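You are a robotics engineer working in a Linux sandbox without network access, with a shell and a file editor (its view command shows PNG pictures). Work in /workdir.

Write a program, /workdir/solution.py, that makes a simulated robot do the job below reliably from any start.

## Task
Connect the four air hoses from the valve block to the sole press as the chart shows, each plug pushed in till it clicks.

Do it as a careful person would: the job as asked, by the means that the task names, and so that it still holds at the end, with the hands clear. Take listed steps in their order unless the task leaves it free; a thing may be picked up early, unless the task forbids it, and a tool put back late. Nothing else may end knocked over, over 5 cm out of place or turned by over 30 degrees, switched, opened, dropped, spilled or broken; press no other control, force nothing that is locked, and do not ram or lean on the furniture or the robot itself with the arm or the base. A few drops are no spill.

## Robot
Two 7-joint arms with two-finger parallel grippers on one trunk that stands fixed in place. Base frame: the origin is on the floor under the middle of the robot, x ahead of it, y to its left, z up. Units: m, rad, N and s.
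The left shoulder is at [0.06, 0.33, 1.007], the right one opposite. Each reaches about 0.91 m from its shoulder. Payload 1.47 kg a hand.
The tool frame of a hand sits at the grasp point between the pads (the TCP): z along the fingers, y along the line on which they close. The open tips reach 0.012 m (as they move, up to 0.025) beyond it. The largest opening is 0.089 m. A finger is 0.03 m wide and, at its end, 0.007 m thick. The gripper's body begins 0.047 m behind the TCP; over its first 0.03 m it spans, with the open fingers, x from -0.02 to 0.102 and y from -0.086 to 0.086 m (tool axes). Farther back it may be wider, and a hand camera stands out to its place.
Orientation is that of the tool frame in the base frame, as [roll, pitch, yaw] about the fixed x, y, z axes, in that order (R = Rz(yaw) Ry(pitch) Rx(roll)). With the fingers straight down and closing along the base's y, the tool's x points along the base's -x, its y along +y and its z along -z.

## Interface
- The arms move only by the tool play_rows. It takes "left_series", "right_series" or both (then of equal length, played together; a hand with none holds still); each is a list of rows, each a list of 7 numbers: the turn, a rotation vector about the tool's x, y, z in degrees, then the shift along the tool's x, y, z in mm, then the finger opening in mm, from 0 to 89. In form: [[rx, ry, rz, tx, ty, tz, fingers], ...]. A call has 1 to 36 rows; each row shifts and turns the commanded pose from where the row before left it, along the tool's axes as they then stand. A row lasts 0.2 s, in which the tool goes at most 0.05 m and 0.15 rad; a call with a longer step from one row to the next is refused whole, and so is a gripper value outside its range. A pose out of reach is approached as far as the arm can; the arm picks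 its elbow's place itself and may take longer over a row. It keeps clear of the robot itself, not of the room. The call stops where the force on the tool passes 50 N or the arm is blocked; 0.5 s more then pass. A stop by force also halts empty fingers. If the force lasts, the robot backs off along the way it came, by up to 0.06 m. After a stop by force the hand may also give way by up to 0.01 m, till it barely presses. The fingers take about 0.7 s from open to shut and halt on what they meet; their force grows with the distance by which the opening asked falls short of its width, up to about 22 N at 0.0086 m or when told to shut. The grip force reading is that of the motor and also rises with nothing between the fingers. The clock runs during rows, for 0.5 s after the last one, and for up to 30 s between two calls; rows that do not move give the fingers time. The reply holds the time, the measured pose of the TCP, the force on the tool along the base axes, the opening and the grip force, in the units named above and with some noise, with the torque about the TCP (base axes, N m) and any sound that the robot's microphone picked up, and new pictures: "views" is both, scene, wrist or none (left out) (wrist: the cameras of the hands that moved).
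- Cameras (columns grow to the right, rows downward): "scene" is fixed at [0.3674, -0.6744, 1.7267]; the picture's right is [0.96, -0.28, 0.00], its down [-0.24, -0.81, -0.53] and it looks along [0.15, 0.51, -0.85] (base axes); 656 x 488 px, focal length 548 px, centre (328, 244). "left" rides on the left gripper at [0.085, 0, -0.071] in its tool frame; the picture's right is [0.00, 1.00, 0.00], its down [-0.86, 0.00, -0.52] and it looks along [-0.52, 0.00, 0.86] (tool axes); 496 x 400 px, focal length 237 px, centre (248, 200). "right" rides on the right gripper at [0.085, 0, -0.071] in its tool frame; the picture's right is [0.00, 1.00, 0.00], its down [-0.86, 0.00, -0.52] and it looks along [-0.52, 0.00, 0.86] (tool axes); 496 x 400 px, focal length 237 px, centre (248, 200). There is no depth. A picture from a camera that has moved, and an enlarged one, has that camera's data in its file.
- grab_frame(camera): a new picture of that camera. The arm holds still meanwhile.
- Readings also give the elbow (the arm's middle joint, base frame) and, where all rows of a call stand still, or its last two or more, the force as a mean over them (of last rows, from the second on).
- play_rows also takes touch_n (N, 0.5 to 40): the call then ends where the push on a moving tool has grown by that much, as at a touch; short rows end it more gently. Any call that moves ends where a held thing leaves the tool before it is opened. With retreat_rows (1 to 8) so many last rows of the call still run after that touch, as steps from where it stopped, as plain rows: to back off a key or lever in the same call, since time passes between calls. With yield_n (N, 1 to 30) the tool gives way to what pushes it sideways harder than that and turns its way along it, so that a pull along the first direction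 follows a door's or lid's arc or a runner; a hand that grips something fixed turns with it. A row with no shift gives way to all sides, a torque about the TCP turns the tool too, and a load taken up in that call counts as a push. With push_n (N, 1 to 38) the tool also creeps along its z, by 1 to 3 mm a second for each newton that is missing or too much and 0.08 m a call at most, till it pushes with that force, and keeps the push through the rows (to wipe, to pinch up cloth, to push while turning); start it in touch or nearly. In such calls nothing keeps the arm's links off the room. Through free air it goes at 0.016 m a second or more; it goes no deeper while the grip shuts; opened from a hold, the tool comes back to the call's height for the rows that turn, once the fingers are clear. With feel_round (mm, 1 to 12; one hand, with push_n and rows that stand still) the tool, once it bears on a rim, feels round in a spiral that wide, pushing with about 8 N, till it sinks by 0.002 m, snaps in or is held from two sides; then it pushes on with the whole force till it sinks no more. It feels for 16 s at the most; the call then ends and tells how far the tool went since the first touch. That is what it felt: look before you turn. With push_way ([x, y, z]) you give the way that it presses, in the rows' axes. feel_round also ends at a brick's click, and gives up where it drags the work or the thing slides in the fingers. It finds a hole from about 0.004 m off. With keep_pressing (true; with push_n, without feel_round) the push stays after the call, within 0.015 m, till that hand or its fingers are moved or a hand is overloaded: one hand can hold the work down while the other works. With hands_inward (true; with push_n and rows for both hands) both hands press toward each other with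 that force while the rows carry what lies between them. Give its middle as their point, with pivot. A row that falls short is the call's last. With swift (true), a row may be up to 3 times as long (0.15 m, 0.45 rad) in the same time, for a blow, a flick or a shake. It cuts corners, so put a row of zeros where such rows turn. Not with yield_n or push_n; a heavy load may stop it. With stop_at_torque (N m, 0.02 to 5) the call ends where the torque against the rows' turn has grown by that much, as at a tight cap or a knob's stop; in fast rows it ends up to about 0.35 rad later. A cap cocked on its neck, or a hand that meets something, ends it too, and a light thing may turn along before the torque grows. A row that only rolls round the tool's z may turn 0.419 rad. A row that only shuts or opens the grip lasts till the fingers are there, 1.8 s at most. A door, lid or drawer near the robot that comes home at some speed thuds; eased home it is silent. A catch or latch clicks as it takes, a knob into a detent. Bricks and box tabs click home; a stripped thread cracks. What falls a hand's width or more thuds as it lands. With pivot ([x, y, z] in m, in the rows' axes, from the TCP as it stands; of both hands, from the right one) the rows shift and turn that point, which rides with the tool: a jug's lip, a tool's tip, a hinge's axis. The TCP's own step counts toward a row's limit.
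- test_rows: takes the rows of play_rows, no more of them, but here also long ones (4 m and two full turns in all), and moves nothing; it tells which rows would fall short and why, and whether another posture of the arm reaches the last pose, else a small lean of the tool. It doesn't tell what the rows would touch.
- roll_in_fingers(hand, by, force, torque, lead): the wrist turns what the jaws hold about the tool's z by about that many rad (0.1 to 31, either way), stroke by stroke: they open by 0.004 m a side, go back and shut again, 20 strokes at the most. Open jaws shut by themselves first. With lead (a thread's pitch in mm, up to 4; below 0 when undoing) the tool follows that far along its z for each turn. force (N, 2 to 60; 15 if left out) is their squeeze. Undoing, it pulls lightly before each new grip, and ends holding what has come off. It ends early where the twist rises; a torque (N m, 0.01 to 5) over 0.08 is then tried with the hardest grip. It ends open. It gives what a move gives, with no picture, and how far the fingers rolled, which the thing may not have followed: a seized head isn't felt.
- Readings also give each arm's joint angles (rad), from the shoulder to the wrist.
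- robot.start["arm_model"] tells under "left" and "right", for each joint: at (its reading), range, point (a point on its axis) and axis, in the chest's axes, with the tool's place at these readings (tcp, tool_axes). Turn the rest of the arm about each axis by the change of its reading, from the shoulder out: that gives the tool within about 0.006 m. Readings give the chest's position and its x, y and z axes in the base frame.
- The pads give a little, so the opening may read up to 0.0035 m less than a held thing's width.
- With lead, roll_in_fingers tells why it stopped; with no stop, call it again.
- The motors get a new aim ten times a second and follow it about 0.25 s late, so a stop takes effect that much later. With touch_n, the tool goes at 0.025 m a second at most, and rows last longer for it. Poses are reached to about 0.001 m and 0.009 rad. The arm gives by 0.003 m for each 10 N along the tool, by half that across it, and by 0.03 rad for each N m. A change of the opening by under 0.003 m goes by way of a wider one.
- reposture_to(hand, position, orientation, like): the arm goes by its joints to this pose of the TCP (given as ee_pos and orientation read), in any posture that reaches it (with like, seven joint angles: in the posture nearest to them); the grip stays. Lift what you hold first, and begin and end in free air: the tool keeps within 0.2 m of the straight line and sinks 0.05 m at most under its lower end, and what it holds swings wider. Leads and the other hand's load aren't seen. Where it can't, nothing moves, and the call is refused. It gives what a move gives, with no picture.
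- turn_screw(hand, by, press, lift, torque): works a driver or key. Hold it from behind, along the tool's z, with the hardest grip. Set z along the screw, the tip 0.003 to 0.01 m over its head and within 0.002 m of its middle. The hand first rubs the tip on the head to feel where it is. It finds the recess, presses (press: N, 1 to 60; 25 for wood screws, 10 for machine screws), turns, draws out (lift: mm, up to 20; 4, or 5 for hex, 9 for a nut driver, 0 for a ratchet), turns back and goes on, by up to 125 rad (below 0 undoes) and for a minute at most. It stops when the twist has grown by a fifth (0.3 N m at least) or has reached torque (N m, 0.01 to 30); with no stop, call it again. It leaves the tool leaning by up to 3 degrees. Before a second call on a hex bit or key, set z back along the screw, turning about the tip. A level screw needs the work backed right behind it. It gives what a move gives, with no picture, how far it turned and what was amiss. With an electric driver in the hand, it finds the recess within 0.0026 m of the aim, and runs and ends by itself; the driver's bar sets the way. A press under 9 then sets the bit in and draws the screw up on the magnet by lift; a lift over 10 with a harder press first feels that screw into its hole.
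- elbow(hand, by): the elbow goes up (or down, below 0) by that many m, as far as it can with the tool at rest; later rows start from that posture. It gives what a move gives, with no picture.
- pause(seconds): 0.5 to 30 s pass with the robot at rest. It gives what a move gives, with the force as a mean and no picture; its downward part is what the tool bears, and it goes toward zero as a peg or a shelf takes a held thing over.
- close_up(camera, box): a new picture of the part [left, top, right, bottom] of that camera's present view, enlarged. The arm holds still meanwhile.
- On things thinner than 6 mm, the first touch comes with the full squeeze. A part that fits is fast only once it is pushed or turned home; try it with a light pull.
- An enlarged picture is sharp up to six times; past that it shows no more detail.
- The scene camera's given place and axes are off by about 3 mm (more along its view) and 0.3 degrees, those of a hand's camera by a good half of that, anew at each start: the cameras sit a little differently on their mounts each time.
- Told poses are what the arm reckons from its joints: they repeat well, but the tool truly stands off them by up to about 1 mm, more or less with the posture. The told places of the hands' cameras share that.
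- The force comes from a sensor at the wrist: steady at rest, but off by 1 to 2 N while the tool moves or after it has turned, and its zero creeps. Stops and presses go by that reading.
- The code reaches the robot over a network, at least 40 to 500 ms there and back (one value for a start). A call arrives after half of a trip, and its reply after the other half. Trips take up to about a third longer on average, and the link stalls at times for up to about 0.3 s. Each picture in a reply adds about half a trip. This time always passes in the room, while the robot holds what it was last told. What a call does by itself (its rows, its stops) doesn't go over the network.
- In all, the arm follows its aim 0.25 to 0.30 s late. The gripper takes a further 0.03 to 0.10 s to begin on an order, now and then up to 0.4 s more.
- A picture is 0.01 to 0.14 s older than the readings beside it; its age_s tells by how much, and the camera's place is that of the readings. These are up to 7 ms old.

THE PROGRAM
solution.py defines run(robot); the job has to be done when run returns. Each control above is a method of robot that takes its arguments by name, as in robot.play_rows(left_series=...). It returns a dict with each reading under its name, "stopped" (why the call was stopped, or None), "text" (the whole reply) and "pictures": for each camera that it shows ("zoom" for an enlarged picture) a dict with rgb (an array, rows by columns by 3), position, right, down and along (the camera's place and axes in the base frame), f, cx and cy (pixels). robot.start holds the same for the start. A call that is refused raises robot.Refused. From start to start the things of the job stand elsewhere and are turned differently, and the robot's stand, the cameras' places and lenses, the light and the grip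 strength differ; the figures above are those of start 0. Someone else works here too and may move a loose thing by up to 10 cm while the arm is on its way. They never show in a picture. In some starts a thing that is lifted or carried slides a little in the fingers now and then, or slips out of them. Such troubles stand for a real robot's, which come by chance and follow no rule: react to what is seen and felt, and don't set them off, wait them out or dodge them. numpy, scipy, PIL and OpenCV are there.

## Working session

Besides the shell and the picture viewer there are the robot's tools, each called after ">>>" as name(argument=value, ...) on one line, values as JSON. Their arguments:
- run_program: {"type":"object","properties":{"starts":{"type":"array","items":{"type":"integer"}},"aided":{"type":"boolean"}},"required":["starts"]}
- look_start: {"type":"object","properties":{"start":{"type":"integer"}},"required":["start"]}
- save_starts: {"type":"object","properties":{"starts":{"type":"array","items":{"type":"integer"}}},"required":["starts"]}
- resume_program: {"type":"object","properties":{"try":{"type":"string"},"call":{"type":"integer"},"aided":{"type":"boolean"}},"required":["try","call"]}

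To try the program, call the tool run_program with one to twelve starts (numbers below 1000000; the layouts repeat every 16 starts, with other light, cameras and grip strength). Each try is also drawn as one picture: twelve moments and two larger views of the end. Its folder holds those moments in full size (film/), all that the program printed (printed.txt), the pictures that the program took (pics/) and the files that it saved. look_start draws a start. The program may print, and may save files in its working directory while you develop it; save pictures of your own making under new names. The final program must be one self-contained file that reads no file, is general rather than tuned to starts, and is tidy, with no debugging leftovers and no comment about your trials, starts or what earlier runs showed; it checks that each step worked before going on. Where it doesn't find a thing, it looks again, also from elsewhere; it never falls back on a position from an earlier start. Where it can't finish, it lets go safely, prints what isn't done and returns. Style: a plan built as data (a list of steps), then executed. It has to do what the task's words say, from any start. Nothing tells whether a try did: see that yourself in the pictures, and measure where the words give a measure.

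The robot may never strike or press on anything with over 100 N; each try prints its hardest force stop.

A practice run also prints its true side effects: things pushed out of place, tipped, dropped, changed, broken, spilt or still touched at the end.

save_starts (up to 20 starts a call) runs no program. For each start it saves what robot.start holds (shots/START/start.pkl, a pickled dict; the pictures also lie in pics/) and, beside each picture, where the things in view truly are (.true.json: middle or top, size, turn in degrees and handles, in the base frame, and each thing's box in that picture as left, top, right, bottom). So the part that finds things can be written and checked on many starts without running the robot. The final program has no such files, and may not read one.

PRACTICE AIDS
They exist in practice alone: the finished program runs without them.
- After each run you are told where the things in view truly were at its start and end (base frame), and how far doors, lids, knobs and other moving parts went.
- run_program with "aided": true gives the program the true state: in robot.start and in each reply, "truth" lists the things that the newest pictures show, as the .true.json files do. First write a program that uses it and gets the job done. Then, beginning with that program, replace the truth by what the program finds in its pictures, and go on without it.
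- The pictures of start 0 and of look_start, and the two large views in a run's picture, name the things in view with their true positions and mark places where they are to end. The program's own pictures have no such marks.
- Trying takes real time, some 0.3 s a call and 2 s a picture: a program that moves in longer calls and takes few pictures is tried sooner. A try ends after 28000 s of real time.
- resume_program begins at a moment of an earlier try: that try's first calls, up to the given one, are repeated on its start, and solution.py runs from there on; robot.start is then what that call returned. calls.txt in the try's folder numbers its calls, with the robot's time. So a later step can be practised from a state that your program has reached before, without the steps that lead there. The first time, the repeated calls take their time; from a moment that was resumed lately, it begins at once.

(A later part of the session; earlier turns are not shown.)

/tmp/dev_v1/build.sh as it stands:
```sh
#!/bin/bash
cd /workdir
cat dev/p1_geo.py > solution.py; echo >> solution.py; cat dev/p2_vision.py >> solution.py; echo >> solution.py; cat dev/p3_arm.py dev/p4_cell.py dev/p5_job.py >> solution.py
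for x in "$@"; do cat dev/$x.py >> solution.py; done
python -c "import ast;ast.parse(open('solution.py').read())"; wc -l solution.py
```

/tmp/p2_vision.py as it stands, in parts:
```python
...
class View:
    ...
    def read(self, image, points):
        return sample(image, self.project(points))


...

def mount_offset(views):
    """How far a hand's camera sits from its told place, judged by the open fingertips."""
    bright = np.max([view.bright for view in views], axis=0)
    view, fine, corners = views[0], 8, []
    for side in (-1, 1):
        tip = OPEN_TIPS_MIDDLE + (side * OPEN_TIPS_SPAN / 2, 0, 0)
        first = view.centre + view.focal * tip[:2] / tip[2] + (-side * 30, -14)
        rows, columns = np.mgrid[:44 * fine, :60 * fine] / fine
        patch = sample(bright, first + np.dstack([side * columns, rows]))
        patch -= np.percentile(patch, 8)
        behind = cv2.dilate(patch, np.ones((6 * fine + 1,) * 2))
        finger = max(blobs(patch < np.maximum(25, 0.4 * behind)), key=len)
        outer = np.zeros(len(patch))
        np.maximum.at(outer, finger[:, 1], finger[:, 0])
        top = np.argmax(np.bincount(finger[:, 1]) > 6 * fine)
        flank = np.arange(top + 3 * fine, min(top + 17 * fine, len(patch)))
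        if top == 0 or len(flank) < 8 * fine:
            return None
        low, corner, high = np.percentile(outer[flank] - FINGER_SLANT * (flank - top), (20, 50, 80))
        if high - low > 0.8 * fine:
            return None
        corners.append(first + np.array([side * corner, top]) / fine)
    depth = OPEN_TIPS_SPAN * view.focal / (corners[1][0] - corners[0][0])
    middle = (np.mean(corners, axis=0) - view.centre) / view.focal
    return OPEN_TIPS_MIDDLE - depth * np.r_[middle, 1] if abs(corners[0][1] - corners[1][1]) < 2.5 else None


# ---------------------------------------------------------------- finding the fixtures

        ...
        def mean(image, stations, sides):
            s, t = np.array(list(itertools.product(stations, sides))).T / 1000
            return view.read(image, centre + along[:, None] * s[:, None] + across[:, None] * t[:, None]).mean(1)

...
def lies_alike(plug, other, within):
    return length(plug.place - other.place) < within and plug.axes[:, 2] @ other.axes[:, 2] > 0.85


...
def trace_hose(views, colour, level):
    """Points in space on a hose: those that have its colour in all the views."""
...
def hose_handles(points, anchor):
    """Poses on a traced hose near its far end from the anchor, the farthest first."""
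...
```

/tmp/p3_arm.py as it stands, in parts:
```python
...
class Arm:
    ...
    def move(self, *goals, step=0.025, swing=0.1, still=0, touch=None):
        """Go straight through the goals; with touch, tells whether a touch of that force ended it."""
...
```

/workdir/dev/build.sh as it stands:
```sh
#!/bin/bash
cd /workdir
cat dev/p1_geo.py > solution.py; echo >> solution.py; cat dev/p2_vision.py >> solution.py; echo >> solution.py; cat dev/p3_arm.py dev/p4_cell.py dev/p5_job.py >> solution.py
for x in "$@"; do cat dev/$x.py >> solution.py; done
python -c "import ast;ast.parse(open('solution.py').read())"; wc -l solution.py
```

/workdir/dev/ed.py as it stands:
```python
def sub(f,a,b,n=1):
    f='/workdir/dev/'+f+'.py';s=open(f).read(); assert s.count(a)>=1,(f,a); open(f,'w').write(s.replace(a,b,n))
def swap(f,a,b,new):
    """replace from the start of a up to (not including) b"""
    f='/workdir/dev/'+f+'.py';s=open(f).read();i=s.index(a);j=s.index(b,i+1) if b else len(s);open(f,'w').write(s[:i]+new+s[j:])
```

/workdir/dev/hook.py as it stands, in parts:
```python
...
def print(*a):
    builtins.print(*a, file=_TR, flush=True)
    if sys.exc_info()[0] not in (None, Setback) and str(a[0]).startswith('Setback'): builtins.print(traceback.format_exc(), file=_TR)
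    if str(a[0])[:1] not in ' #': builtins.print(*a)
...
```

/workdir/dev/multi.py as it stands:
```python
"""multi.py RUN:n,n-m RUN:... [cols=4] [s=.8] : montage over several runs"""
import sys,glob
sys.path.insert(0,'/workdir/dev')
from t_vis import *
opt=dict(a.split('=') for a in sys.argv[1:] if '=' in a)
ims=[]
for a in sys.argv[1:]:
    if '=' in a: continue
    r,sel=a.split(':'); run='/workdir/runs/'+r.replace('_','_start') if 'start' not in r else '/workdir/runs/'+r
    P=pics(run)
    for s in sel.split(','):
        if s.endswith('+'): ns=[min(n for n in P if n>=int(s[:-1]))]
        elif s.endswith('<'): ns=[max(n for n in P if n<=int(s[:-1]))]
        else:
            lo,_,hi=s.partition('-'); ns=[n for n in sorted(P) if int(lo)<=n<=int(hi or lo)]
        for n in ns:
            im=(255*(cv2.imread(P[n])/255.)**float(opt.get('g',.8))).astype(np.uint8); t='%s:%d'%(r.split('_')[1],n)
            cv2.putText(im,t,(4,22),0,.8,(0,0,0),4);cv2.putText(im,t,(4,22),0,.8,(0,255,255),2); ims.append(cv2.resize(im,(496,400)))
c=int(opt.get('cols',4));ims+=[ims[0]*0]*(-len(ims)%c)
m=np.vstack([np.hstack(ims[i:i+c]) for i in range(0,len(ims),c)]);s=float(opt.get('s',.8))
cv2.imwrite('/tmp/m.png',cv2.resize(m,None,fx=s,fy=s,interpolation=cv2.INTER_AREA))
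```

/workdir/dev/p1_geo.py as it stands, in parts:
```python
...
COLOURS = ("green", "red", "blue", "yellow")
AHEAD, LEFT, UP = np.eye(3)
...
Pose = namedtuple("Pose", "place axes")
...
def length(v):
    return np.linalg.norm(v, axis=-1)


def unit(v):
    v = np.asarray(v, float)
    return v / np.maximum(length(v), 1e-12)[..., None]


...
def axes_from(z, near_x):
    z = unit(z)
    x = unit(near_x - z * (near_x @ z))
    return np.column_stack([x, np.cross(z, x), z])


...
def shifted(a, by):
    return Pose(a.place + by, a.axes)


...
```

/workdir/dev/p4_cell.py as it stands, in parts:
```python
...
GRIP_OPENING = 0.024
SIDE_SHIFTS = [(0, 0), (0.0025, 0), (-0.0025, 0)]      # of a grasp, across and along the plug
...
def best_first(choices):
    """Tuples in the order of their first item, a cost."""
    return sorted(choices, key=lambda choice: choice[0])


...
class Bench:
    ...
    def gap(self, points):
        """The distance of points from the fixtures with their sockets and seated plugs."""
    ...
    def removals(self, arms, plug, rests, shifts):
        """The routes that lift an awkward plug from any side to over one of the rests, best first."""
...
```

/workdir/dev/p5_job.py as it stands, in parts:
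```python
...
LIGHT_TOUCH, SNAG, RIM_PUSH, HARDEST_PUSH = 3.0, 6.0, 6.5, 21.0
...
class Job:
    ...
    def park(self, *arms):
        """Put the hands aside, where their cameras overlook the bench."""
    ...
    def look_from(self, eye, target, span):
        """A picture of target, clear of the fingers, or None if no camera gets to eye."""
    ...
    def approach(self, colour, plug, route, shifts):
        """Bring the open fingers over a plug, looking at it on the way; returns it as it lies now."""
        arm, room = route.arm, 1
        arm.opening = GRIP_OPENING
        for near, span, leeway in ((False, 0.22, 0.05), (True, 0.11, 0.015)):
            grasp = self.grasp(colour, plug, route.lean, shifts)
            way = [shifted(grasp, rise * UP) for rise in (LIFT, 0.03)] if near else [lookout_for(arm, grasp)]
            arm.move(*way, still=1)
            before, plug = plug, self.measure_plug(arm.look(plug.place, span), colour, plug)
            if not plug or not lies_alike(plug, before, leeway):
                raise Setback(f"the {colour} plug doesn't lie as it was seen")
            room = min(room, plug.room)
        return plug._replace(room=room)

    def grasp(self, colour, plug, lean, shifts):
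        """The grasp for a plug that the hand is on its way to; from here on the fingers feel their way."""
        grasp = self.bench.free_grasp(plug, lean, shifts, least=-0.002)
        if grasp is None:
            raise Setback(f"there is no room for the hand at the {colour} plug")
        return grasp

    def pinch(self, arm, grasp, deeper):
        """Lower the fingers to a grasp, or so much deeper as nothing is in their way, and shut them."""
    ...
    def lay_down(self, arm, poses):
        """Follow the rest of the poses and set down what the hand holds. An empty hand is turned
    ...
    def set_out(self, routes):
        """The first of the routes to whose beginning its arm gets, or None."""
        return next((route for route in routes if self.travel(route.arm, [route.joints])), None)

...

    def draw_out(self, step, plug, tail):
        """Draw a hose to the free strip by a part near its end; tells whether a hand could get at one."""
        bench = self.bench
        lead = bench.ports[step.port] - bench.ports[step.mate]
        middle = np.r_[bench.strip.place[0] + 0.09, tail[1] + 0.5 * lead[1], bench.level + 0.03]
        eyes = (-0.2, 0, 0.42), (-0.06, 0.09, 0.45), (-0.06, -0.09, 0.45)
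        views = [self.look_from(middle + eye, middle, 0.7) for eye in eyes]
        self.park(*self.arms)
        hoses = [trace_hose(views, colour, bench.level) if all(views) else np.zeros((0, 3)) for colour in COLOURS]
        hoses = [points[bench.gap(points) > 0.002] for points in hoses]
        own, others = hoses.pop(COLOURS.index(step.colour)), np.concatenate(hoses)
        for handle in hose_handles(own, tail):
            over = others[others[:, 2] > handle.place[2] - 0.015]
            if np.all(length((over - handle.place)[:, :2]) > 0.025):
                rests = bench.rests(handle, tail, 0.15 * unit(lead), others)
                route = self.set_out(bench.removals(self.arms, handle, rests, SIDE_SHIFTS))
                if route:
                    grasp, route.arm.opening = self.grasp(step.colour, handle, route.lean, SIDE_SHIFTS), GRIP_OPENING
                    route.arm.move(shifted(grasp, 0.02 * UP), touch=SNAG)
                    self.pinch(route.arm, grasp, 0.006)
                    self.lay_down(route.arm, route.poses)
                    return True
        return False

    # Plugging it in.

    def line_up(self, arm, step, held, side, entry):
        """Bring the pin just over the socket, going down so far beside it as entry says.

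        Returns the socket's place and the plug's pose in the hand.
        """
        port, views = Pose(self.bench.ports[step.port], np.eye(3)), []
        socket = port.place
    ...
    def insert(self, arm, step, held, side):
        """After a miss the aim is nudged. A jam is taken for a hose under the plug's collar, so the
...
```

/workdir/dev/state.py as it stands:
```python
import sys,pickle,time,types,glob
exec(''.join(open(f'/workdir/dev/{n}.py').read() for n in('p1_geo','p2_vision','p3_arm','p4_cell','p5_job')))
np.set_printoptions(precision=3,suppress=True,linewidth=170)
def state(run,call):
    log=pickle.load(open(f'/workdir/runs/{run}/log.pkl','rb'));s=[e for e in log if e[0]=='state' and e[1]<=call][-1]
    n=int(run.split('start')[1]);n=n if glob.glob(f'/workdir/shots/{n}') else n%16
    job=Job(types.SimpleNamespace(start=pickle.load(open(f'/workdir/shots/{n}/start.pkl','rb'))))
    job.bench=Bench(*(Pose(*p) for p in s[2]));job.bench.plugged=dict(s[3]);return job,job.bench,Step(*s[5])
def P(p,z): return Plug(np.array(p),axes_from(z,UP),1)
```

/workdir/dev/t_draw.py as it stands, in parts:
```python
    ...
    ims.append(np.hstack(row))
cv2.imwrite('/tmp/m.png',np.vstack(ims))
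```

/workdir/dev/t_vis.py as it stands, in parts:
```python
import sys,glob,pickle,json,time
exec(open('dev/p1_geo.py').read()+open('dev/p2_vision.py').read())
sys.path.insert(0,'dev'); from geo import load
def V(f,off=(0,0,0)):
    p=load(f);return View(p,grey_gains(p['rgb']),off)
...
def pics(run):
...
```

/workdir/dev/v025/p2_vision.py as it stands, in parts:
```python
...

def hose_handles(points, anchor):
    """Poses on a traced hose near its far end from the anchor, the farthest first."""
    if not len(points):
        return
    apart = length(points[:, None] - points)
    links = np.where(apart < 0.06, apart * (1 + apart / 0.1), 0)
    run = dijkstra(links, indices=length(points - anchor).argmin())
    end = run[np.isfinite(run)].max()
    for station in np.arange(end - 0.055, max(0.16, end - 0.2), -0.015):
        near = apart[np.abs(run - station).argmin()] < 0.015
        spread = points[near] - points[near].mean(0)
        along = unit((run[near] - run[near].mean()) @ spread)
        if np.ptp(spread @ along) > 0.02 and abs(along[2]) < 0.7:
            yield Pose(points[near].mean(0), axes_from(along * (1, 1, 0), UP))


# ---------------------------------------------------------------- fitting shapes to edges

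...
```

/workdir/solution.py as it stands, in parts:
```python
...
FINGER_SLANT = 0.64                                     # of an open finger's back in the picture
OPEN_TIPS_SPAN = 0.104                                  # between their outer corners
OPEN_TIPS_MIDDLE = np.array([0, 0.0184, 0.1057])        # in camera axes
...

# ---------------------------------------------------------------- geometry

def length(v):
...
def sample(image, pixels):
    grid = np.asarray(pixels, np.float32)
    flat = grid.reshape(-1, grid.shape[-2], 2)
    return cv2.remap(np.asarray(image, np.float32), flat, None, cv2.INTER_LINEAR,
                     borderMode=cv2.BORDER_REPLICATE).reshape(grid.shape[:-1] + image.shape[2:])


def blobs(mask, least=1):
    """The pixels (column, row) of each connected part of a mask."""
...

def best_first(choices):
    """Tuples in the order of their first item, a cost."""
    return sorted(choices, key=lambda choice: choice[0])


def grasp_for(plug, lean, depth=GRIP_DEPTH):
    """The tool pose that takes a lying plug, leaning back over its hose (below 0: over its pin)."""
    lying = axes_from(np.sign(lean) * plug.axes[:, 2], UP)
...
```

View /tmp/m.png

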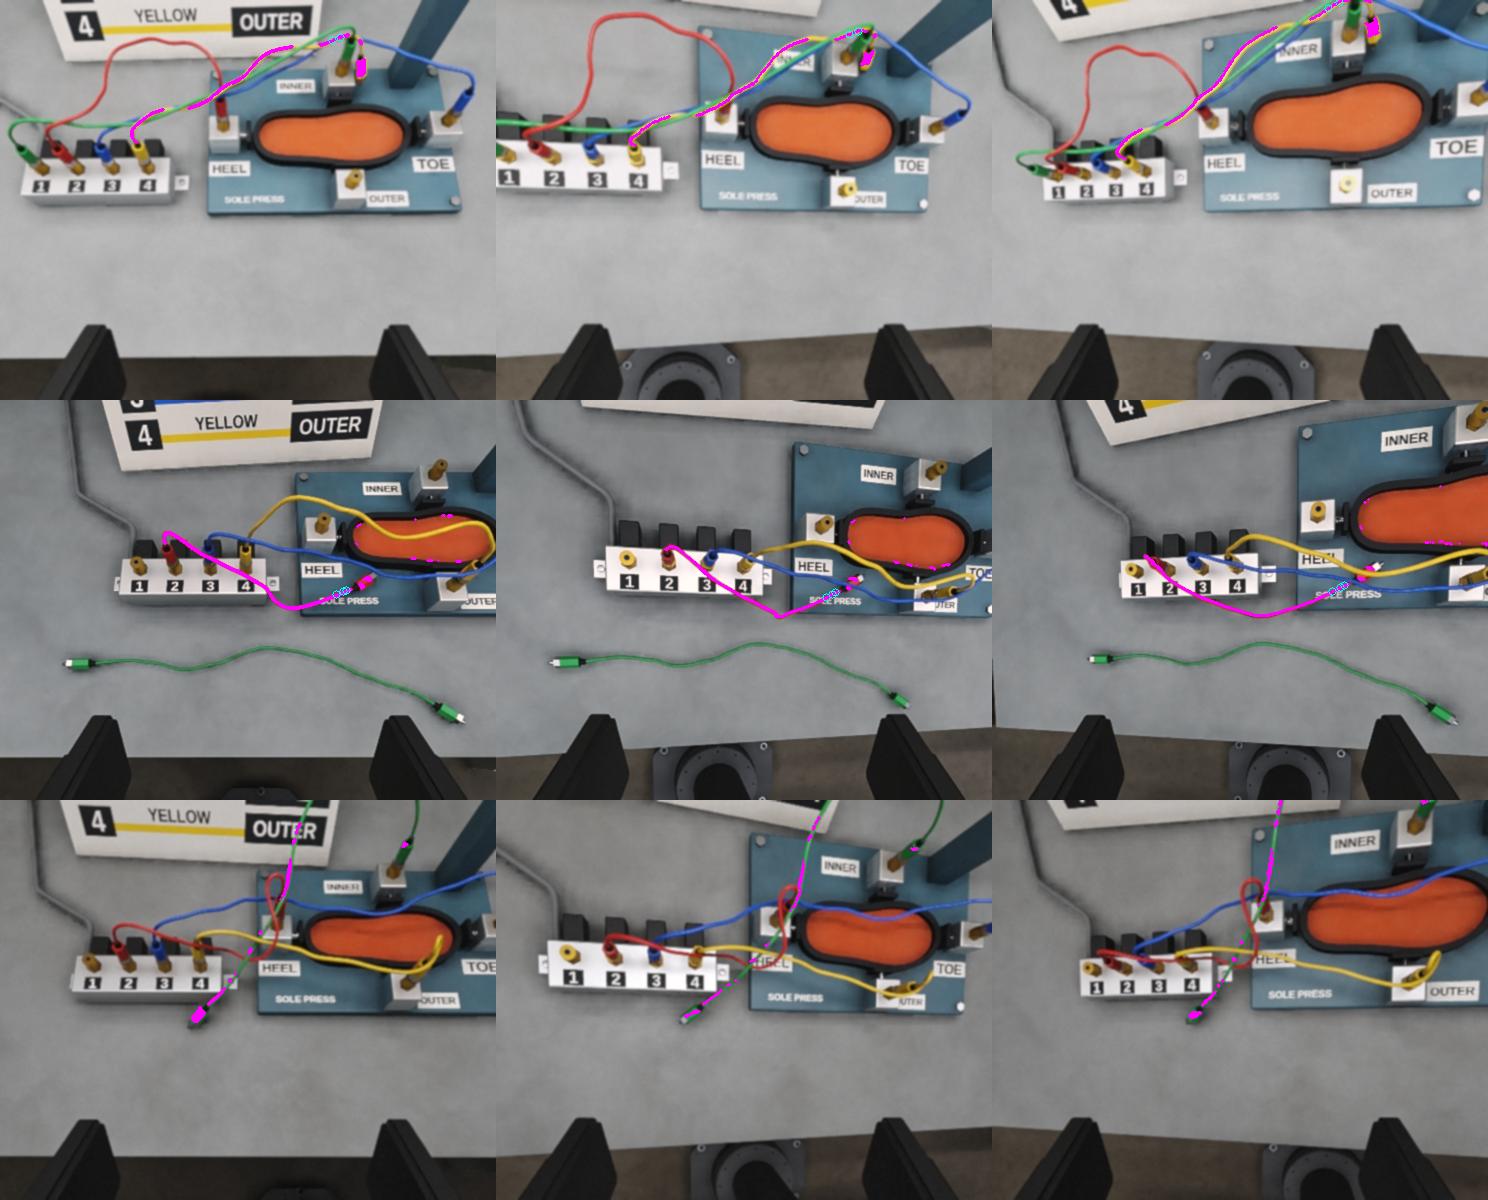

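```bash
cd /workdir; python - <<'E'
import sys; sys.path.insert(0,'dev')
from ed import *
swap('p2_vision','def hose_handles','# ---------------------------------------------------------------- fitting','''def hose_handles(points, anchor):
    """Poses on the plain and level parts of a traced hose, each after its run from the anchor."""
    points = np.r_[[anchor], points]
    apart = length(points[:, None] - points)
    run = dijkstra(apart * (1 + np.minimum(apart, 0.1) / 0.3), indices=0)
    for k in np.unique(run // 0.012, return_index=True)[1]:
        near = apart[k] < 0.015
        spread = points[near] - points[near].mean(0)
        along = unit((run[near] - run[near].mean()) @ spread)
        plain = near.sum() > 10 and np.ptp(spread @ along) > 0.02 and length(np.cross(spread, along)).mean() < 0.002
        if plain and abs(along[2]) < 0.7 and run[k] > 0.18:
            yield run[k], Pose(points[near].mean(0), axes_from(along * (1, 1, 0), UP))


''')
swap('p5_job','    def draw_out','    # Plugging it in','''    def draw_out(self, step, plug, tail):
        """Draw a hose to the free strip by a part near its end; tells whether a hand could get at one."""
        bench = self.bench
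        lead = bench.ports[step.port] - bench.ports[step.mate]
        middle = np.r_[bench.strip.place[0] + 0.12, tail[1] + 0.5 * lead[1], bench.level + 0.03]
        eyes = (-0.21, 0, 0.42), (-0.08, 0.09, 0.45), (-0.08, -0.09, 0.45)
        views = [self.look_from(middle + eye, middle, 0.7) for eye in eyes]
        self.park(*self.arms)
        hoses = [trace_hose(views, colour, bench.level) if all(views) else np.zeros((0, 3)) for colour in COLOURS]
        hoses = [points[bench.gap(points) > 0.002] for points in hoses]
        own, others = hoses.pop(COLOURS.index(step.colour)), np.concatenate(hoses)
        handles = []
        for run, handle in hose_handles(own, tail):
            over = others[others[:, 2] > handle.place[2] - 0.015]
            room = length((over - handle.place)[:, :2]).min(initial=0.028)
            repeats = sum(lies_alike(handle, lay, 0.03) for _, lay in self.tried[step.colour])
            handles.append((0.15 * repeats - run - 8 * room, handle))
        for _, handle in best_first(handles)[:8]:
            rests = bench.rests(handle, tail, 0.15 * unit(lead), others)
            route = self.set_out(bench.removals(self.arms, handle, rests, SIDE_SHIFTS))
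            if route:
                self.tried[step.colour].append((self.draw_out, handle))
                grasp, route.arm.opening = self.grasp(step.colour, handle, route.lean, SIDE_SHIFTS), GRIP_OPENING
                route.arm.move(shifted(grasp, 0.02 * UP), touch=SNAG)
                self.pinch(route.arm, grasp, 0.006)
                self.lay_down(route.arm, route.poses)
                return True
        return False

''')
swap('t_draw','    H=list','    row=[]','''    H=[];print(a,len(own))
    for r,h in hose_handles(own,tail):
        over=others[others[:,2]>h.place[2]-0.015];room=length((over-h.place)[:,:2]).min(initial=.028)
        H.append((-r-8*room,h,r,room))
    for _,h,r,room in best_first(H)[:5]:
        rests=bench.rests(h,tail,.15*unit(lead),others)
        print('  ',h.place,h.axes[:,2],'run %.3f room %.3f'%(r,room),rests[0].place,len(bench.removals(job.arms,h,rests,SIDE_SHIFTS)))
    H=[h[1] for h in H]
''')
sub('t_draw',"cv2.imwrite('/tmp/m.png',np.vstack(ims))","cv2.imwrite('/tmp/m.png',np.vstack([i[:270] for i in ims]))")
E
OMP_NUM_THREADS=1 python dev/t_draw.py 030_start42:44 026_start30:344 026_start29:389 026_start30:376 026_start42:514
```

```text
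030_start42:44 491
   [ 0.789 -0.204  0.853] [ 0.466 -0.885 -0.   ] run 0.346 room 0.005 [ 0.519 -0.191  0.747] 9
   [ 0.772 -0.146  0.86 ] [ 0.518 -0.856 -0.   ] run 0.284 room 0.012 [ 0.539 -0.131  0.747] 12
   [ 0.766 -0.135  0.864] [ 0.55  -0.835 -0.   ] run 0.272 room 0.014 [ 0.538 -0.111  0.747] 12
   [ 0.791 -0.207  0.853] [ 0.444 -0.896 -0.   ] run 0.353 room 0.002 [ 0.519 -0.191  0.747] 9
   [ 0.76  -0.128  0.865] [ 0.622 -0.783 -0.   ] run 0.262 room 0.012 [ 0.538 -0.111  0.747] 15
026_start30:344 518
   [ 0.552 -0.058  0.777] [ 0.365 -0.931 -0.   ] run 0.274 room 0.020 [0.451 0.011 0.749] 53
   [0.534 0.021 0.857] [-0.297 -0.955 -0.   ] run 0.205 room 0.028 [0.502 0.091 0.749] 35
   [0.538 0.034 0.865] [-0.321 -0.947 -0.   ] run 0.192 room 0.028 [0.502 0.091 0.749] 32
   [ 0.557 -0.069  0.775] [ 0.397 -0.918 -0.   ] run 0.286 room 0.015 [ 0.461 -0.009  0.749] 51
   [0.543 0.047 0.871] [-0.359 -0.933 -0.   ] run 0.181 room 0.028 [0.502 0.091 0.749] 32
026_start29:389 287
   [0.564 0.209 0.778] [-0.61   0.792 -0.   ] run 0.409 room 0.028 [0.489 0.09  0.747] 0
   [0.687 0.123 0.856] [-0.984  0.175 -0.   ] run 0.240 room 0.022 [ 0.499 -0.01   0.747] 12
   [0.66  0.129 0.857] [-0.916  0.401 -0.   ] run 0.265 room 0.009 [ 0.499 -0.01   0.747] 15
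026_start30:376 509
   [ 0.619 -0.235  0.773] [-0.041 -0.999 -0.   ] run 0.492 room 0.028 [ 0.481 -0.189  0.749] 0
   [ 0.62  -0.227  0.773] [-0.137 -0.991  0.   ] run 0.481 room 0.028 [ 0.491 -0.169  0.749] 0
   [0.535 0.021 0.857] [-0.287 -0.958 -0.   ] run 0.204 room 0.028 [0.502 0.091 0.749] 38
   [0.538 0.032 0.865] [-0.321 -0.947 -0.   ] run 0.193 room 0.028 [0.502 0.091 0.749] 30
   [ 0.556 -0.067  0.776] [ 0.392 -0.92  -0.   ] run 0.284 room 0.016 [ 0.461 -0.009  0.749] 53
026_start42:514 474
   [ 0.605 -0.117  0.762] [-0.874 -0.486 -0.   ] run 0.412 room 0.028 [ 0.538 -0.071  0.747] 24
   [ 0.63  -0.097  0.774] [-0.64  -0.769 -0.   ] run 0.384 room 0.027 [ 0.538 -0.051  0.747] 33
   [ 0.661 -0.027  0.826] [ 0.045 -0.999 -0.   ] run 0.286 room 0.004 [0.548 0.029 0.747] 30
   [0.66  0.008 0.846] [-0.016 -1.    -0.   ] run 0.253 room 0.006 [0.547 0.049 0.747] 30
   [0.643 0.077 0.887] [ 0.577 -0.817 -0.   ] run 0.191 room 0.002 [0.547 0.109 0.747] 14
```

View /tmp/m.png

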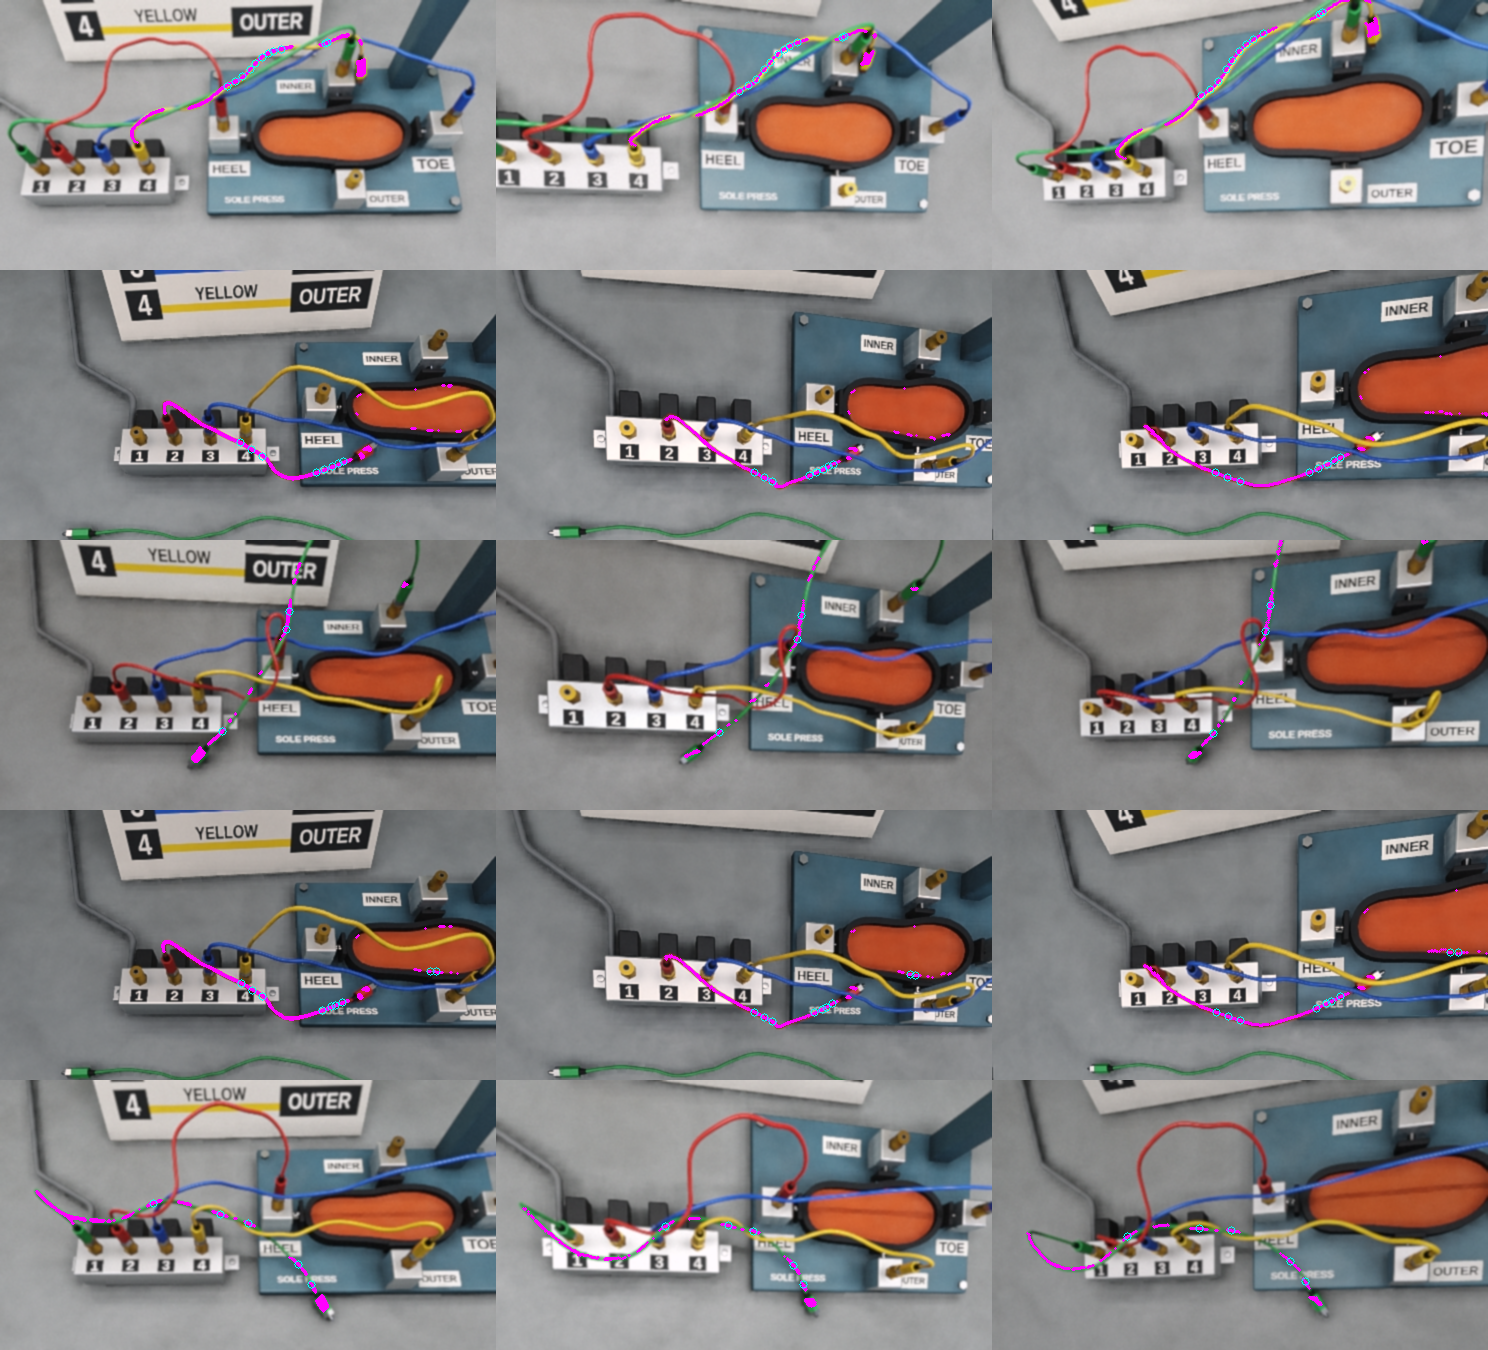

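```bash
cd /workdir; bash dev/build.sh hook res
```

```text
1692 solution.py
```

>>> resume_program(try="026_start42", call=567)

```text
start 42: the program ran to its end; ended at 1266 s after 105 calls; force stops 0; side effects: none; picture: runs/031_start42/film.png
truly, at the start (base frame, m): green air hose middle [0.511, -0.036, 0.744]; green hose plug middle [0.488, 0.231, 0.747], turned 97.0 degrees; green hose plug middle [0.553, -0.3, 0.747], turned 27.0 degrees; red air hose middle [0.584, 0.066, 0.743]; red hose plug middle [0.601, 0.263, 0.747], turned -148.0 degrees; red hose plug middle [0.569, -0.131, 0.747], turned -125.0 degrees; blue air hose middle [0.531, -0.255, 0.745]; blue hose plug middle [0.47, 0.036, 0.747], turned 178.0 degrees; blue hose plug middle [0.586, -0.546, 0.747], turned 37.0 degrees; yellow air hose middle [0.53, -0.254, 0.749]; yellow hose plug middle [0.526, -0.048, 0.747], turned 179.0 degrees; yellow hose plug middle [0.557, -0.46, 0.747], turned 7.0 degrees
truly, at the end (base frame, m): green air hose middle [0.706, -0.028, 0.86]; green hose plug middle [0.654, 0.188, 0.811], turned 8.0 degrees; green hose plug middle [0.8, -0.239, 0.826], turned 153.0 degrees; red air hose middle [0.72, 0.039, 0.871]; red hose plug middle [0.654, 0.14, 0.811], turned -71.0 degrees; red hose plug middle [0.71, -0.067, 0.826], turned -160.0 degrees; blue air hose middle [0.734, -0.153, 0.852]; blue hose plug middle [0.655, 0.088, 0.811], turned -129.0 degrees; blue hose plug middle [0.715, -0.382, 0.827], turned -13.0 degrees; yellow air hose middle [0.664, -0.122, 0.851]; yellow hose plug middle [0.654, 0.039, 0.813], turned 137.0 degrees; yellow hose plug middle [0.62, -0.24, 0.826], turned -178.0 degrees
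left []
calls 105 clock 1266.1 real 167
```

```bash
cd /workdir; d=$(ls -d runs/* | tail -1); echo $d; grep -v "aim-pose\|supports\|rests" $d/trace.txt | cut -c1-150
```

```text
runs/031_start42
  #10 t=1061 inspect -> None
#11 t=1064 STEP ('yellow', 'OUTER', '4')
  #17 t=1064 find_plugs yellow -> []
#17 t=1064 STEP ('yellow', 'OUTER', '4')
  #35 t=1086 measure_plug yellow -> None
  #37 t=1090 measure_plug yellow -> P([ 0.7981 -0.2638  0.7981] z=[-0.409 -0.328 -0.852] room 1.000)
  #38 t=1094 find_plugs yellow -> [P([ 0.7981 -0.2638  0.7981] z=[-0.409 -0.328 -0.852] room 1.000)]
  #38 t=1094 best_routes -> []
  #38 t=1094 plug_in -> False
  #38 t=1094 removals -> []
  #38 t=1094 lay_aside -> False
  #38 t=1094 removals -> []
  #38 t=1094 lay_aside -> False
  #38 t=1094 strokes -> []
  #38 t=1094 rake -> False
  #45 t=1104 removals -> []
  #45 t=1104 removals -> [R(right c0.7 l40 s0), R(right c0.7 l50 s0), R(left c0.7 l40 s0), R(right c1.0 l40 s0)]
   #53 grip right 0 [ 0.7733 -0.1472  0.8737] w 0.0032 28.0 q [ 0.55  1.08 -0.15  0.88 -0.8   1.24  1.79]
   #55 play_rows stopped in row 25 (right hand): the force on the tool changed by as much as was asked; the commanded pose now lies on the row's line,
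  #55 t=1153 lay_down -> None
  #55 t=1153 draw_out -> True
   #56 grip right 0.024 [ 0.5413 -0.1258  0.7671] w 0.024 0.0 q [ 0.73  0.99 -0.13  1.25 -0.44  1.6   2.54]
#59 t=1172 STEP ('yellow', 'OUTER', '4')
  #62 t=1175 measure_plug yellow -> P([ 0.538  -0.1997  0.7496] z=[ 0.932 -0.359  0.047] room 1.000)
  #63 t=1178 find_plugs yellow -> [P([ 0.538  -0.1997  0.7496] z=[ 0.932 -0.359  0.047] room 1.000)]
  #63 t=1178 best_routes -> [R(right c1.8 l45 s200), R(right c4.2 l45 s230), R(right c5.6 l45 s210), R(right c6.3 l45 s150)]
  #66 t=1186 measure_plug yellow -> P([ 0.5366 -0.1975  0.752 ] z=[ 0.936 -0.353 -0.003] room 1.000)
  #68 t=1188 measure_plug yellow -> P([ 0.5363 -0.1972  0.7487] z=[ 0.936 -0.352 -0.019] room 1.000)
   #72 play_rows stopped in row 16 (right hand): the force on the tool changed by as much as was asked; the commanded pose now lies on the row's line,
   #74 grip right 0 [ 0.5328 -0.1955  0.7684] w 0.0154 27.9 q [ 0.37  0.34  0.01  2.35 -1.89  0.52  2.52]
  #75 t=1198 measure_held -> P([-0.0112  0.0001  0.0175] z=[ 0.721 -0.01   0.693])
  #80 t=1212 measure_held -> P([-0.0128 -0.0002  0.0177] z=[ 0.738 -0.006  0.674])
     socket [ 0.6189 -0.2393  0.8119] 0.41
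  #82 t=1215 measure_held -> P([-0.0123  0.      0.0172] z=[ 0.733 -0.006  0.68 ])
     socket [ 0.6185 -0.2393  0.8114] 0.55
  #82 t=1215 line_up -> [[ 0.6185 -0.2393  0.8114], P([-0.0123  0.      0.0172] z=[ 0.733 -0.006  0.68 ])]
   #92 play_rows None HEARD snap []
  #95 t=1232 push -> True
  #95 t=1232 push_home -> home
  #95 t=1232 plug_in -> True
   #96 grip right 0.024 [ 0.5983 -0.2464  0.8325] w 0.024 0.1 q [ 0.19  0.29 -0.    2.2   2.5   0.2   0.53]
  #104 t=1261 inspect -> None
left []
calls 105 clock 1266.1 real 167
```

```bash
cd /workdir; sed -n '/#67 t=.*STEP/,/#113 t=.*STEP/p' runs/025_start16/trace.txt | grep -v "aim-pose" | cut -c1-180 | head -22; python dev/multi.py 025_16:68-86 025_18:4-16,36,285 026_29:181 cols=5 s=.6
```

```text
#67 t=94 STEP ('yellow', '4', 'OUTER')
  #68 t=94 find_plugs yellow -> [P([ 0.5009 -0.0047  0.7488] z=[-0.99   0.139  0.   ] room 1.000)]
  #68 t=94 best_routes -> [R(right c1.7 l45 s160)]
  #71 t=99 measure_plug yellow -> None
Setback: the yellow plug doesn't lie as it was seen.
   #72 play_rows None  ['right hand out of reach, approached as far as the arm can: row 3 (row 3: the arm is stretched; short by 0.016 m and 0.0 rad)']
#75 t=112 STEP ('yellow', '4', 'OUTER')
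     supports [0.99]
  #78 t=115 measure_plug yellow -> P([ 0.4995 -0.0055  0.7491] z=[-0.987  0.162  0.01 ] room 1.000)
  #79 t=118 find_plugs yellow -> [P([ 0.4995 -0.0055  0.7491] z=[-0.987  0.162  0.01 ] room 1.000)]
  #79 t=118 best_routes -> [R(right c1.6 l45 s160)]
     supports [0.78, 0.78, 0.75, 0.7, 0.73, 0.52, 0.73, 0.73, 0.65, 0.35, 0.35, 0.25, 0.62, 0.43, 0.47, 0.32, 0.33, 0.39, 0.29, 0.4, 0.36, 0.32, 0.33, 0.24, 0.64, 0.65, 0.54]
  #82 t=123 measure_plug yellow -> P([ 0.4998 -0.0097  0.7481] z=[-0.982  0.171  0.084] room 1.000)
     supports [0.98]
  #84 t=126 measure_plug yellow -> P([ 0.5005 -0.0063  0.7475] z=[-0.987  0.161  0.003] room 1.000)
   #87 play_rows stopped in row 15 (right hand): the force on the tool changed by as much as was asked; the commanded pose now lies on the row's line, as far along as the tool got 
   #89 grip right 0 [ 0.5052 -0.0067  0.7693] w 0.016 28.2 q [ 0.39  1.13  0.1   0.95  0.34  1.74 -2.58]
     supports [0.97]
  #90 t=134 measure_held -> P([-0.012  -0.      0.0189] z=[ 0.706 -0.004  0.708])
     supports [0.98]
  #94 t=140 measure_held -> P([-0.013   0.0001  0.0188] z=[ 0.71  -0.004  0.704])
     socket [0.6538 0.0901 0.7978] 0.9
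```

View /tmp/m.png

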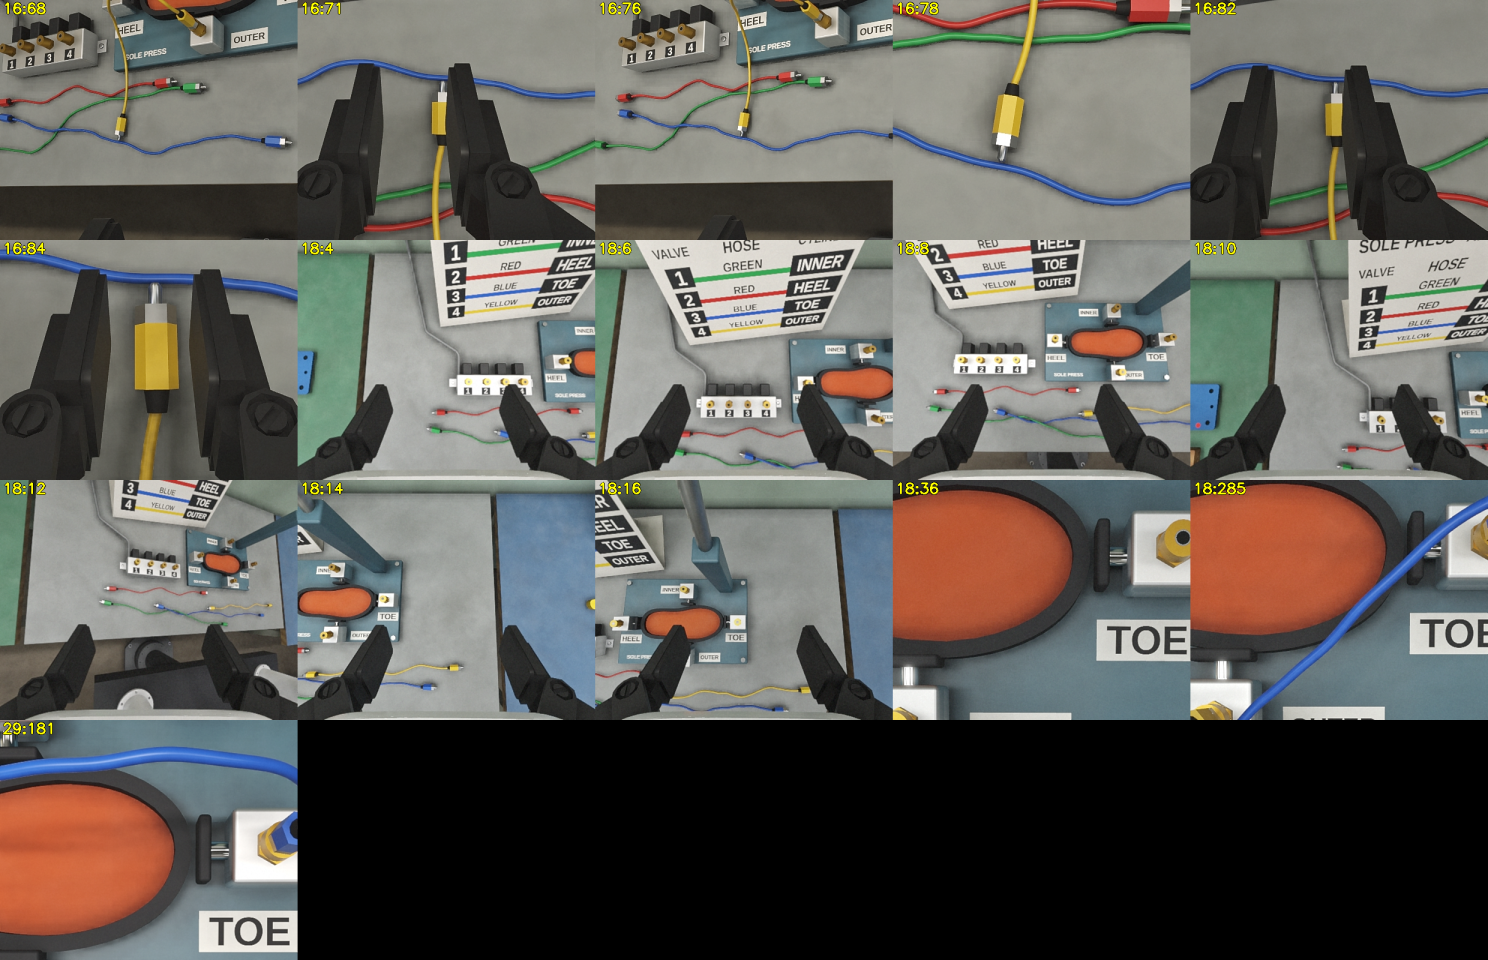

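```bash
cd /workdir; python - <<'E'
import sys; sys.path.insert(0,'dev')
from ed import *
sub('p5_job','''        arm.opening = GRIP_OPENING
        for near, span, leeway in ((False, 0.22, 0.05), (True, 0.11, 0.015)):
''','''        for near, span, leeway in ((False, 0.22, 0.05), (True, 0.11, 0.015)):
            arm.opening = GRIP_OPENING if near else 2 * GRIP_OPENING
''')
E
cat > /tmp/t.py <<'E'
import sys; sys.path.insert(0,'dev')
from t_vis import *
import re
src=open('dev/p2_vision.py').read();s=src[src.index('def mount_offset'):src.index('# ---------------------------------------------------------------- finding the fixtures')]
s=s.replace("        if top == 0 or","        D.append((patch,finger));print('   top',top,len(flank),end='')\n        if top == 0 or").replace("        if high - low","        print(' spread %.1f'%(high-low),end='')\n        if high - low").replace("    depth =","    print('  dy %.1f'%(corners[0][1]-corners[1][1]),end='')\n    depth =")
D=[];exec(s)
P=pics('/workdir/runs/025_start18')
vs=[]
for k in(4,6,8,10):
    vs.append(V(P[k]));print(mount_offset(vs))
ims=[]
for p,f in D[-2:]:
    im=cv2.cvtColor(np.clip(p*1.5,0,255).astype(np.uint8),8);im[f[:,1],f[:,0],2]=120;ims.append(im)
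cv2.imwrite('/tmp/m.png',np.hstack(ims))
E
python /tmp/t.py; grep -h "mount_offset" runs/02[56]*/trace.txt | awk '{print $1,$5,$6,$7,$8}' | tr '\n' ';'
```

```text
   top 0 112None
   top 109 112 spread 1.0   top 108 112 spread 71.1None
   top 109 112 spread 0.8   top 108 112 spread 7.0None
   top 109 112 spread 0.8   top 108 112 spread 7.0None
#4 [ 0.0015 0.0005 -0.0007];#8 None   ;#10 [ 0.0005 0.0014 -0.001;#4 [-0.0003 0.0002 0.0009] ;#8 [-0.0012 -0.0009 -0.0008] ;#4 None   ;#6 None   ;#8 None   ;#10 None   ;#14 None   ;#16 [ 0.0004 -0.0003 0.0002];#4 [-0.0009 -0.0005 -0.0013] ;#8 [-0.001 0.0016 0.0023] ;#4 None   ;#6 [-0.0006 0.0023 -0.0018] ;#10 None   ;#12 [0.001 0.0024 0.0039] ;#4 None   ;#6 [ 0.0006 0.0013 -0.0006];#10 [-0.0018 0.0011 -0.001 ];#4 None   ;#6 [ 0.0002 -0.0006 -0.0038];#10 None   ;#12 [ 0.0018 -0.0007 -0.0048];#4 [-0.001 0.001 0.0013] ;#8 None   ;#10 [0.0003 0.0008 0.0013] ;#4 [-0.0005 0.0005 -0.0021] ;#8 None   ;#10 [-0.0021 -0.0001 -0.0014] ;#4 None   ;#6 [ 0.0004 0. -0.0002];#10 None   ;#12 [0.0003 0.0001 0.0016] ;#4 [0.0016 0.0012 0.0032] ;#8 [-0.0024 0.0006 0.0013] ;#4 [-0.0013 0.002 -0.0002] ;#8 [ 0.0023 0.0007 -0.0014];#4 [-0.0001 0.0021 -0.0003] ;#8 None   ;#10 [0.001 0.0004 0.0016] ;#4 None   ;#6 [ 0.0003 -0.0006 -0.0059];#10 None   ;#12 [ 0.0006 -0.0005 -0.0017];#4 None   ;#6 [ 0.0003 0.0016 -0.0011];#10 None   ;#12 [-0. 0.0013 -0.0007] ;#4 [0.0011 0.0018 0.0009] ;#8 [ 0.0004 -0.0012 0.0008];
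```

View /tmp/m.png

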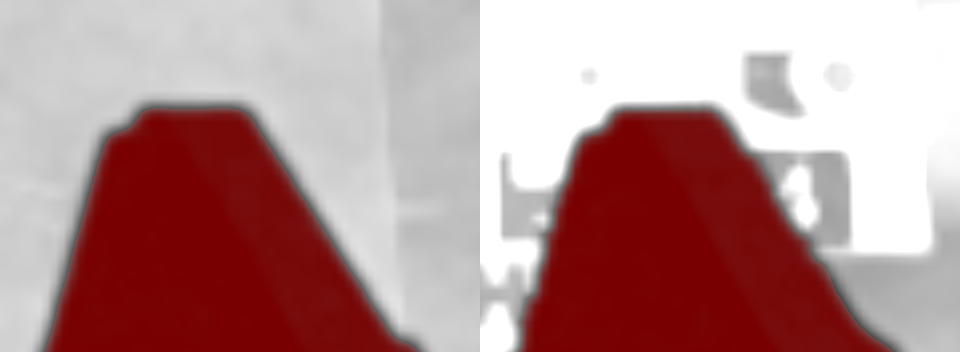

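```bash
cd /workdir; python - <<'E'
import sys; sys.path.insert(0,'dev')
from ed import *
swap('p2_vision','def mount_offset','# ---------------------------------------------------------------- finding the fixtures','''def finger_corner(bright, near, side):
    """By how many pixels an open finger's back looks ragged, and the pixel of its tip's outer corner."""
    first, fine = near + (-side * 30, -14), 8
    rows, columns = np.mgrid[:44 * fine, :60 * fine] / fine
    patch = sample(bright, first + np.dstack([side * columns, rows]))
    patch -= np.percentile(patch, 8)
    behind = cv2.dilate(patch, np.ones((6 * fine + 1,) * 2))
    finger = max(blobs(patch < np.maximum(25, 0.4 * behind)), key=len)
    outer = np.zeros(len(patch))
    np.maximum.at(outer, finger[:, 1], finger[:, 0])
    top = np.argmax(np.bincount(finger[:, 1]) > 6 * fine)
    flank = np.arange(top + 3 * fine, min(top + 17 * fine, len(patch)))
    if top == 0 or len(flank) < 8 * fine:
        return np.inf, near
    low, corner, high = np.percentile(outer[flank] - FINGER_SLANT * (flank - top), (20, 50, 80))
    return (high - low) / fine, first + np.array([side * corner, top]) / fine


def mount_offset(views):
    """How far a hand's camera sits from its told place, judged by the open fingertips, or None."""
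    view, pictures = views[0], [view.bright for view in views]
    corners = []
    for side in (-1, 1):
        tip = OPEN_TIPS_MIDDLE + (side * OPEN_TIPS_SPAN / 2, 0, 0)
        ragged, corner = best_first(finger_corner(bright, view.centre + view.focal * tip[:2] / tip[2], side)
                                    for bright in pictures + [np.max(pictures, axis=0)])[0]
        if ragged > 0.8:
            return None
        corners.append(corner)
    span, skew = corners[1] - corners[0]
    middle = np.r_[np.mean(corners, axis=0) - view.centre, view.focal] * OPEN_TIPS_SPAN / span
    return OPEN_TIPS_MIDDLE - middle if abs(skew) < 2.5 else None


''')
sub('p4_cell','''def best_first(choices):
    """Tuples in the order of their first item, a cost."""
    return sorted(choices, key=lambda choice: choice[0])


''','')
sub('p1_geo','''# ---------------------------------------------------------------- geometry
''','''def best_first(choices):
    """Tuples in the order of their first item, a cost."""
    return sorted(choices, key=lambda choice: choice[0])


# ---------------------------------------------------------------- geometry
''')
E
cat > /tmp/t.py <<'E'
import sys; sys.path.insert(0,'dev')
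from t_vis import *
import re
np.set_printoptions(precision=4,suppress=True)
for run in sorted(glob.glob('/workdir/runs/02[56]*')):
    P=pics(run);vs=[];last=0
    for l in open(run+'/trace.txt'):
        if 'mount_offset' in l:
            k=int(l.split()[0][1:]);vs=(vs if k-last==2 else [])+[V(P[k])];last=k
            if len(vs)>1: print(run[-7:],k,l.split('->')[1].strip(),mount_offset(vs))
E
python /tmp/t.py; bash dev/build.sh; awk 'length>116{print FILENAME": "FNR": "length}' dev/p?_*.py; python -m pyflakes solution.py 2>&1 | head; python - <<'E'
import re,ast
s=open('/workdir/solution.py').read();t=ast.parse(s)
names={n.name for n in ast.walk(t) if isinstance(n,(ast.FunctionDef,ast.ClassDef))}|{x.id for n in t.body if isinstance(n,ast.Assign) for x in ast.walk(n.targets[0]) if isinstance(x,ast.Name)}
print([n for n in names if len(re.findall(r'\b%s\b'%n,s))<2])
E
```

```text
start16 10 [ 0.0005  0.0014 -0.001 ] [ 0.0005  0.0014 -0.0011]
start18 6 None None
start18 8 None [0.0002 0.0003 0.0001]
start18 10 None [0.0002 0.0003 0.0002]
start18 16 [ 0.0004 -0.0003  0.0002] [ 0.0003 -0.0003  0.0002]
start20 6 [-0.0006  0.0023 -0.0018] [-0.0006  0.0023 -0.0018]
start20 12 [0.001  0.0024 0.0039] [0.0011 0.0023 0.0041]
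start21 6 [ 0.0006  0.0013 -0.0006] [ 0.0006  0.0013 -0.0006]
start23 6 [ 0.0002 -0.0006 -0.0038] [ 0.0002 -0.0006 -0.0038]
start23 12 [ 0.0018 -0.0007 -0.0048] [ 0.0019 -0.0007 -0.0048]
start24 10 [0.0003 0.0008 0.0013] [0.0002 0.0009 0.0013]
start27 10 [-0.0021 -0.0001 -0.0014] [-0.0023  0.0001 -0.0018]
start28 6 [ 0.0004  0.     -0.0002] [ 0.0005  0.     -0.0003]
start28 12 [0.0003 0.0001 0.0016] [0.0003 0.0001 0.0016]
start31 10 [0.001  0.0004 0.0016] [0.0008 0.0006 0.0014]
start38 6 [ 0.0003 -0.0006 -0.0059] [ 0.0003 -0.0006 -0.0059]
start38 12 [ 0.0006 -0.0005 -0.0017] [ 0.0006 -0.0005 -0.0017]
start41 6 [ 0.0003  0.0016 -0.0011] [ 0.0003  0.0015 -0.001 ]
start41 12 [-0.      0.0013 -0.0007] [-0.      0.0013 -0.0006]
1604 solution.py
dev/p2_vision.py: 316: 123
dev/p4_cell.py: 133: 125
dev/p4_cell.py: 150: 128
dev/p4_cell.py: 191: 129
dev/p5_job.py: 115: 129
dev/p5_job.py: 464: 121
python3.13: No module named pyflakes
[]
```

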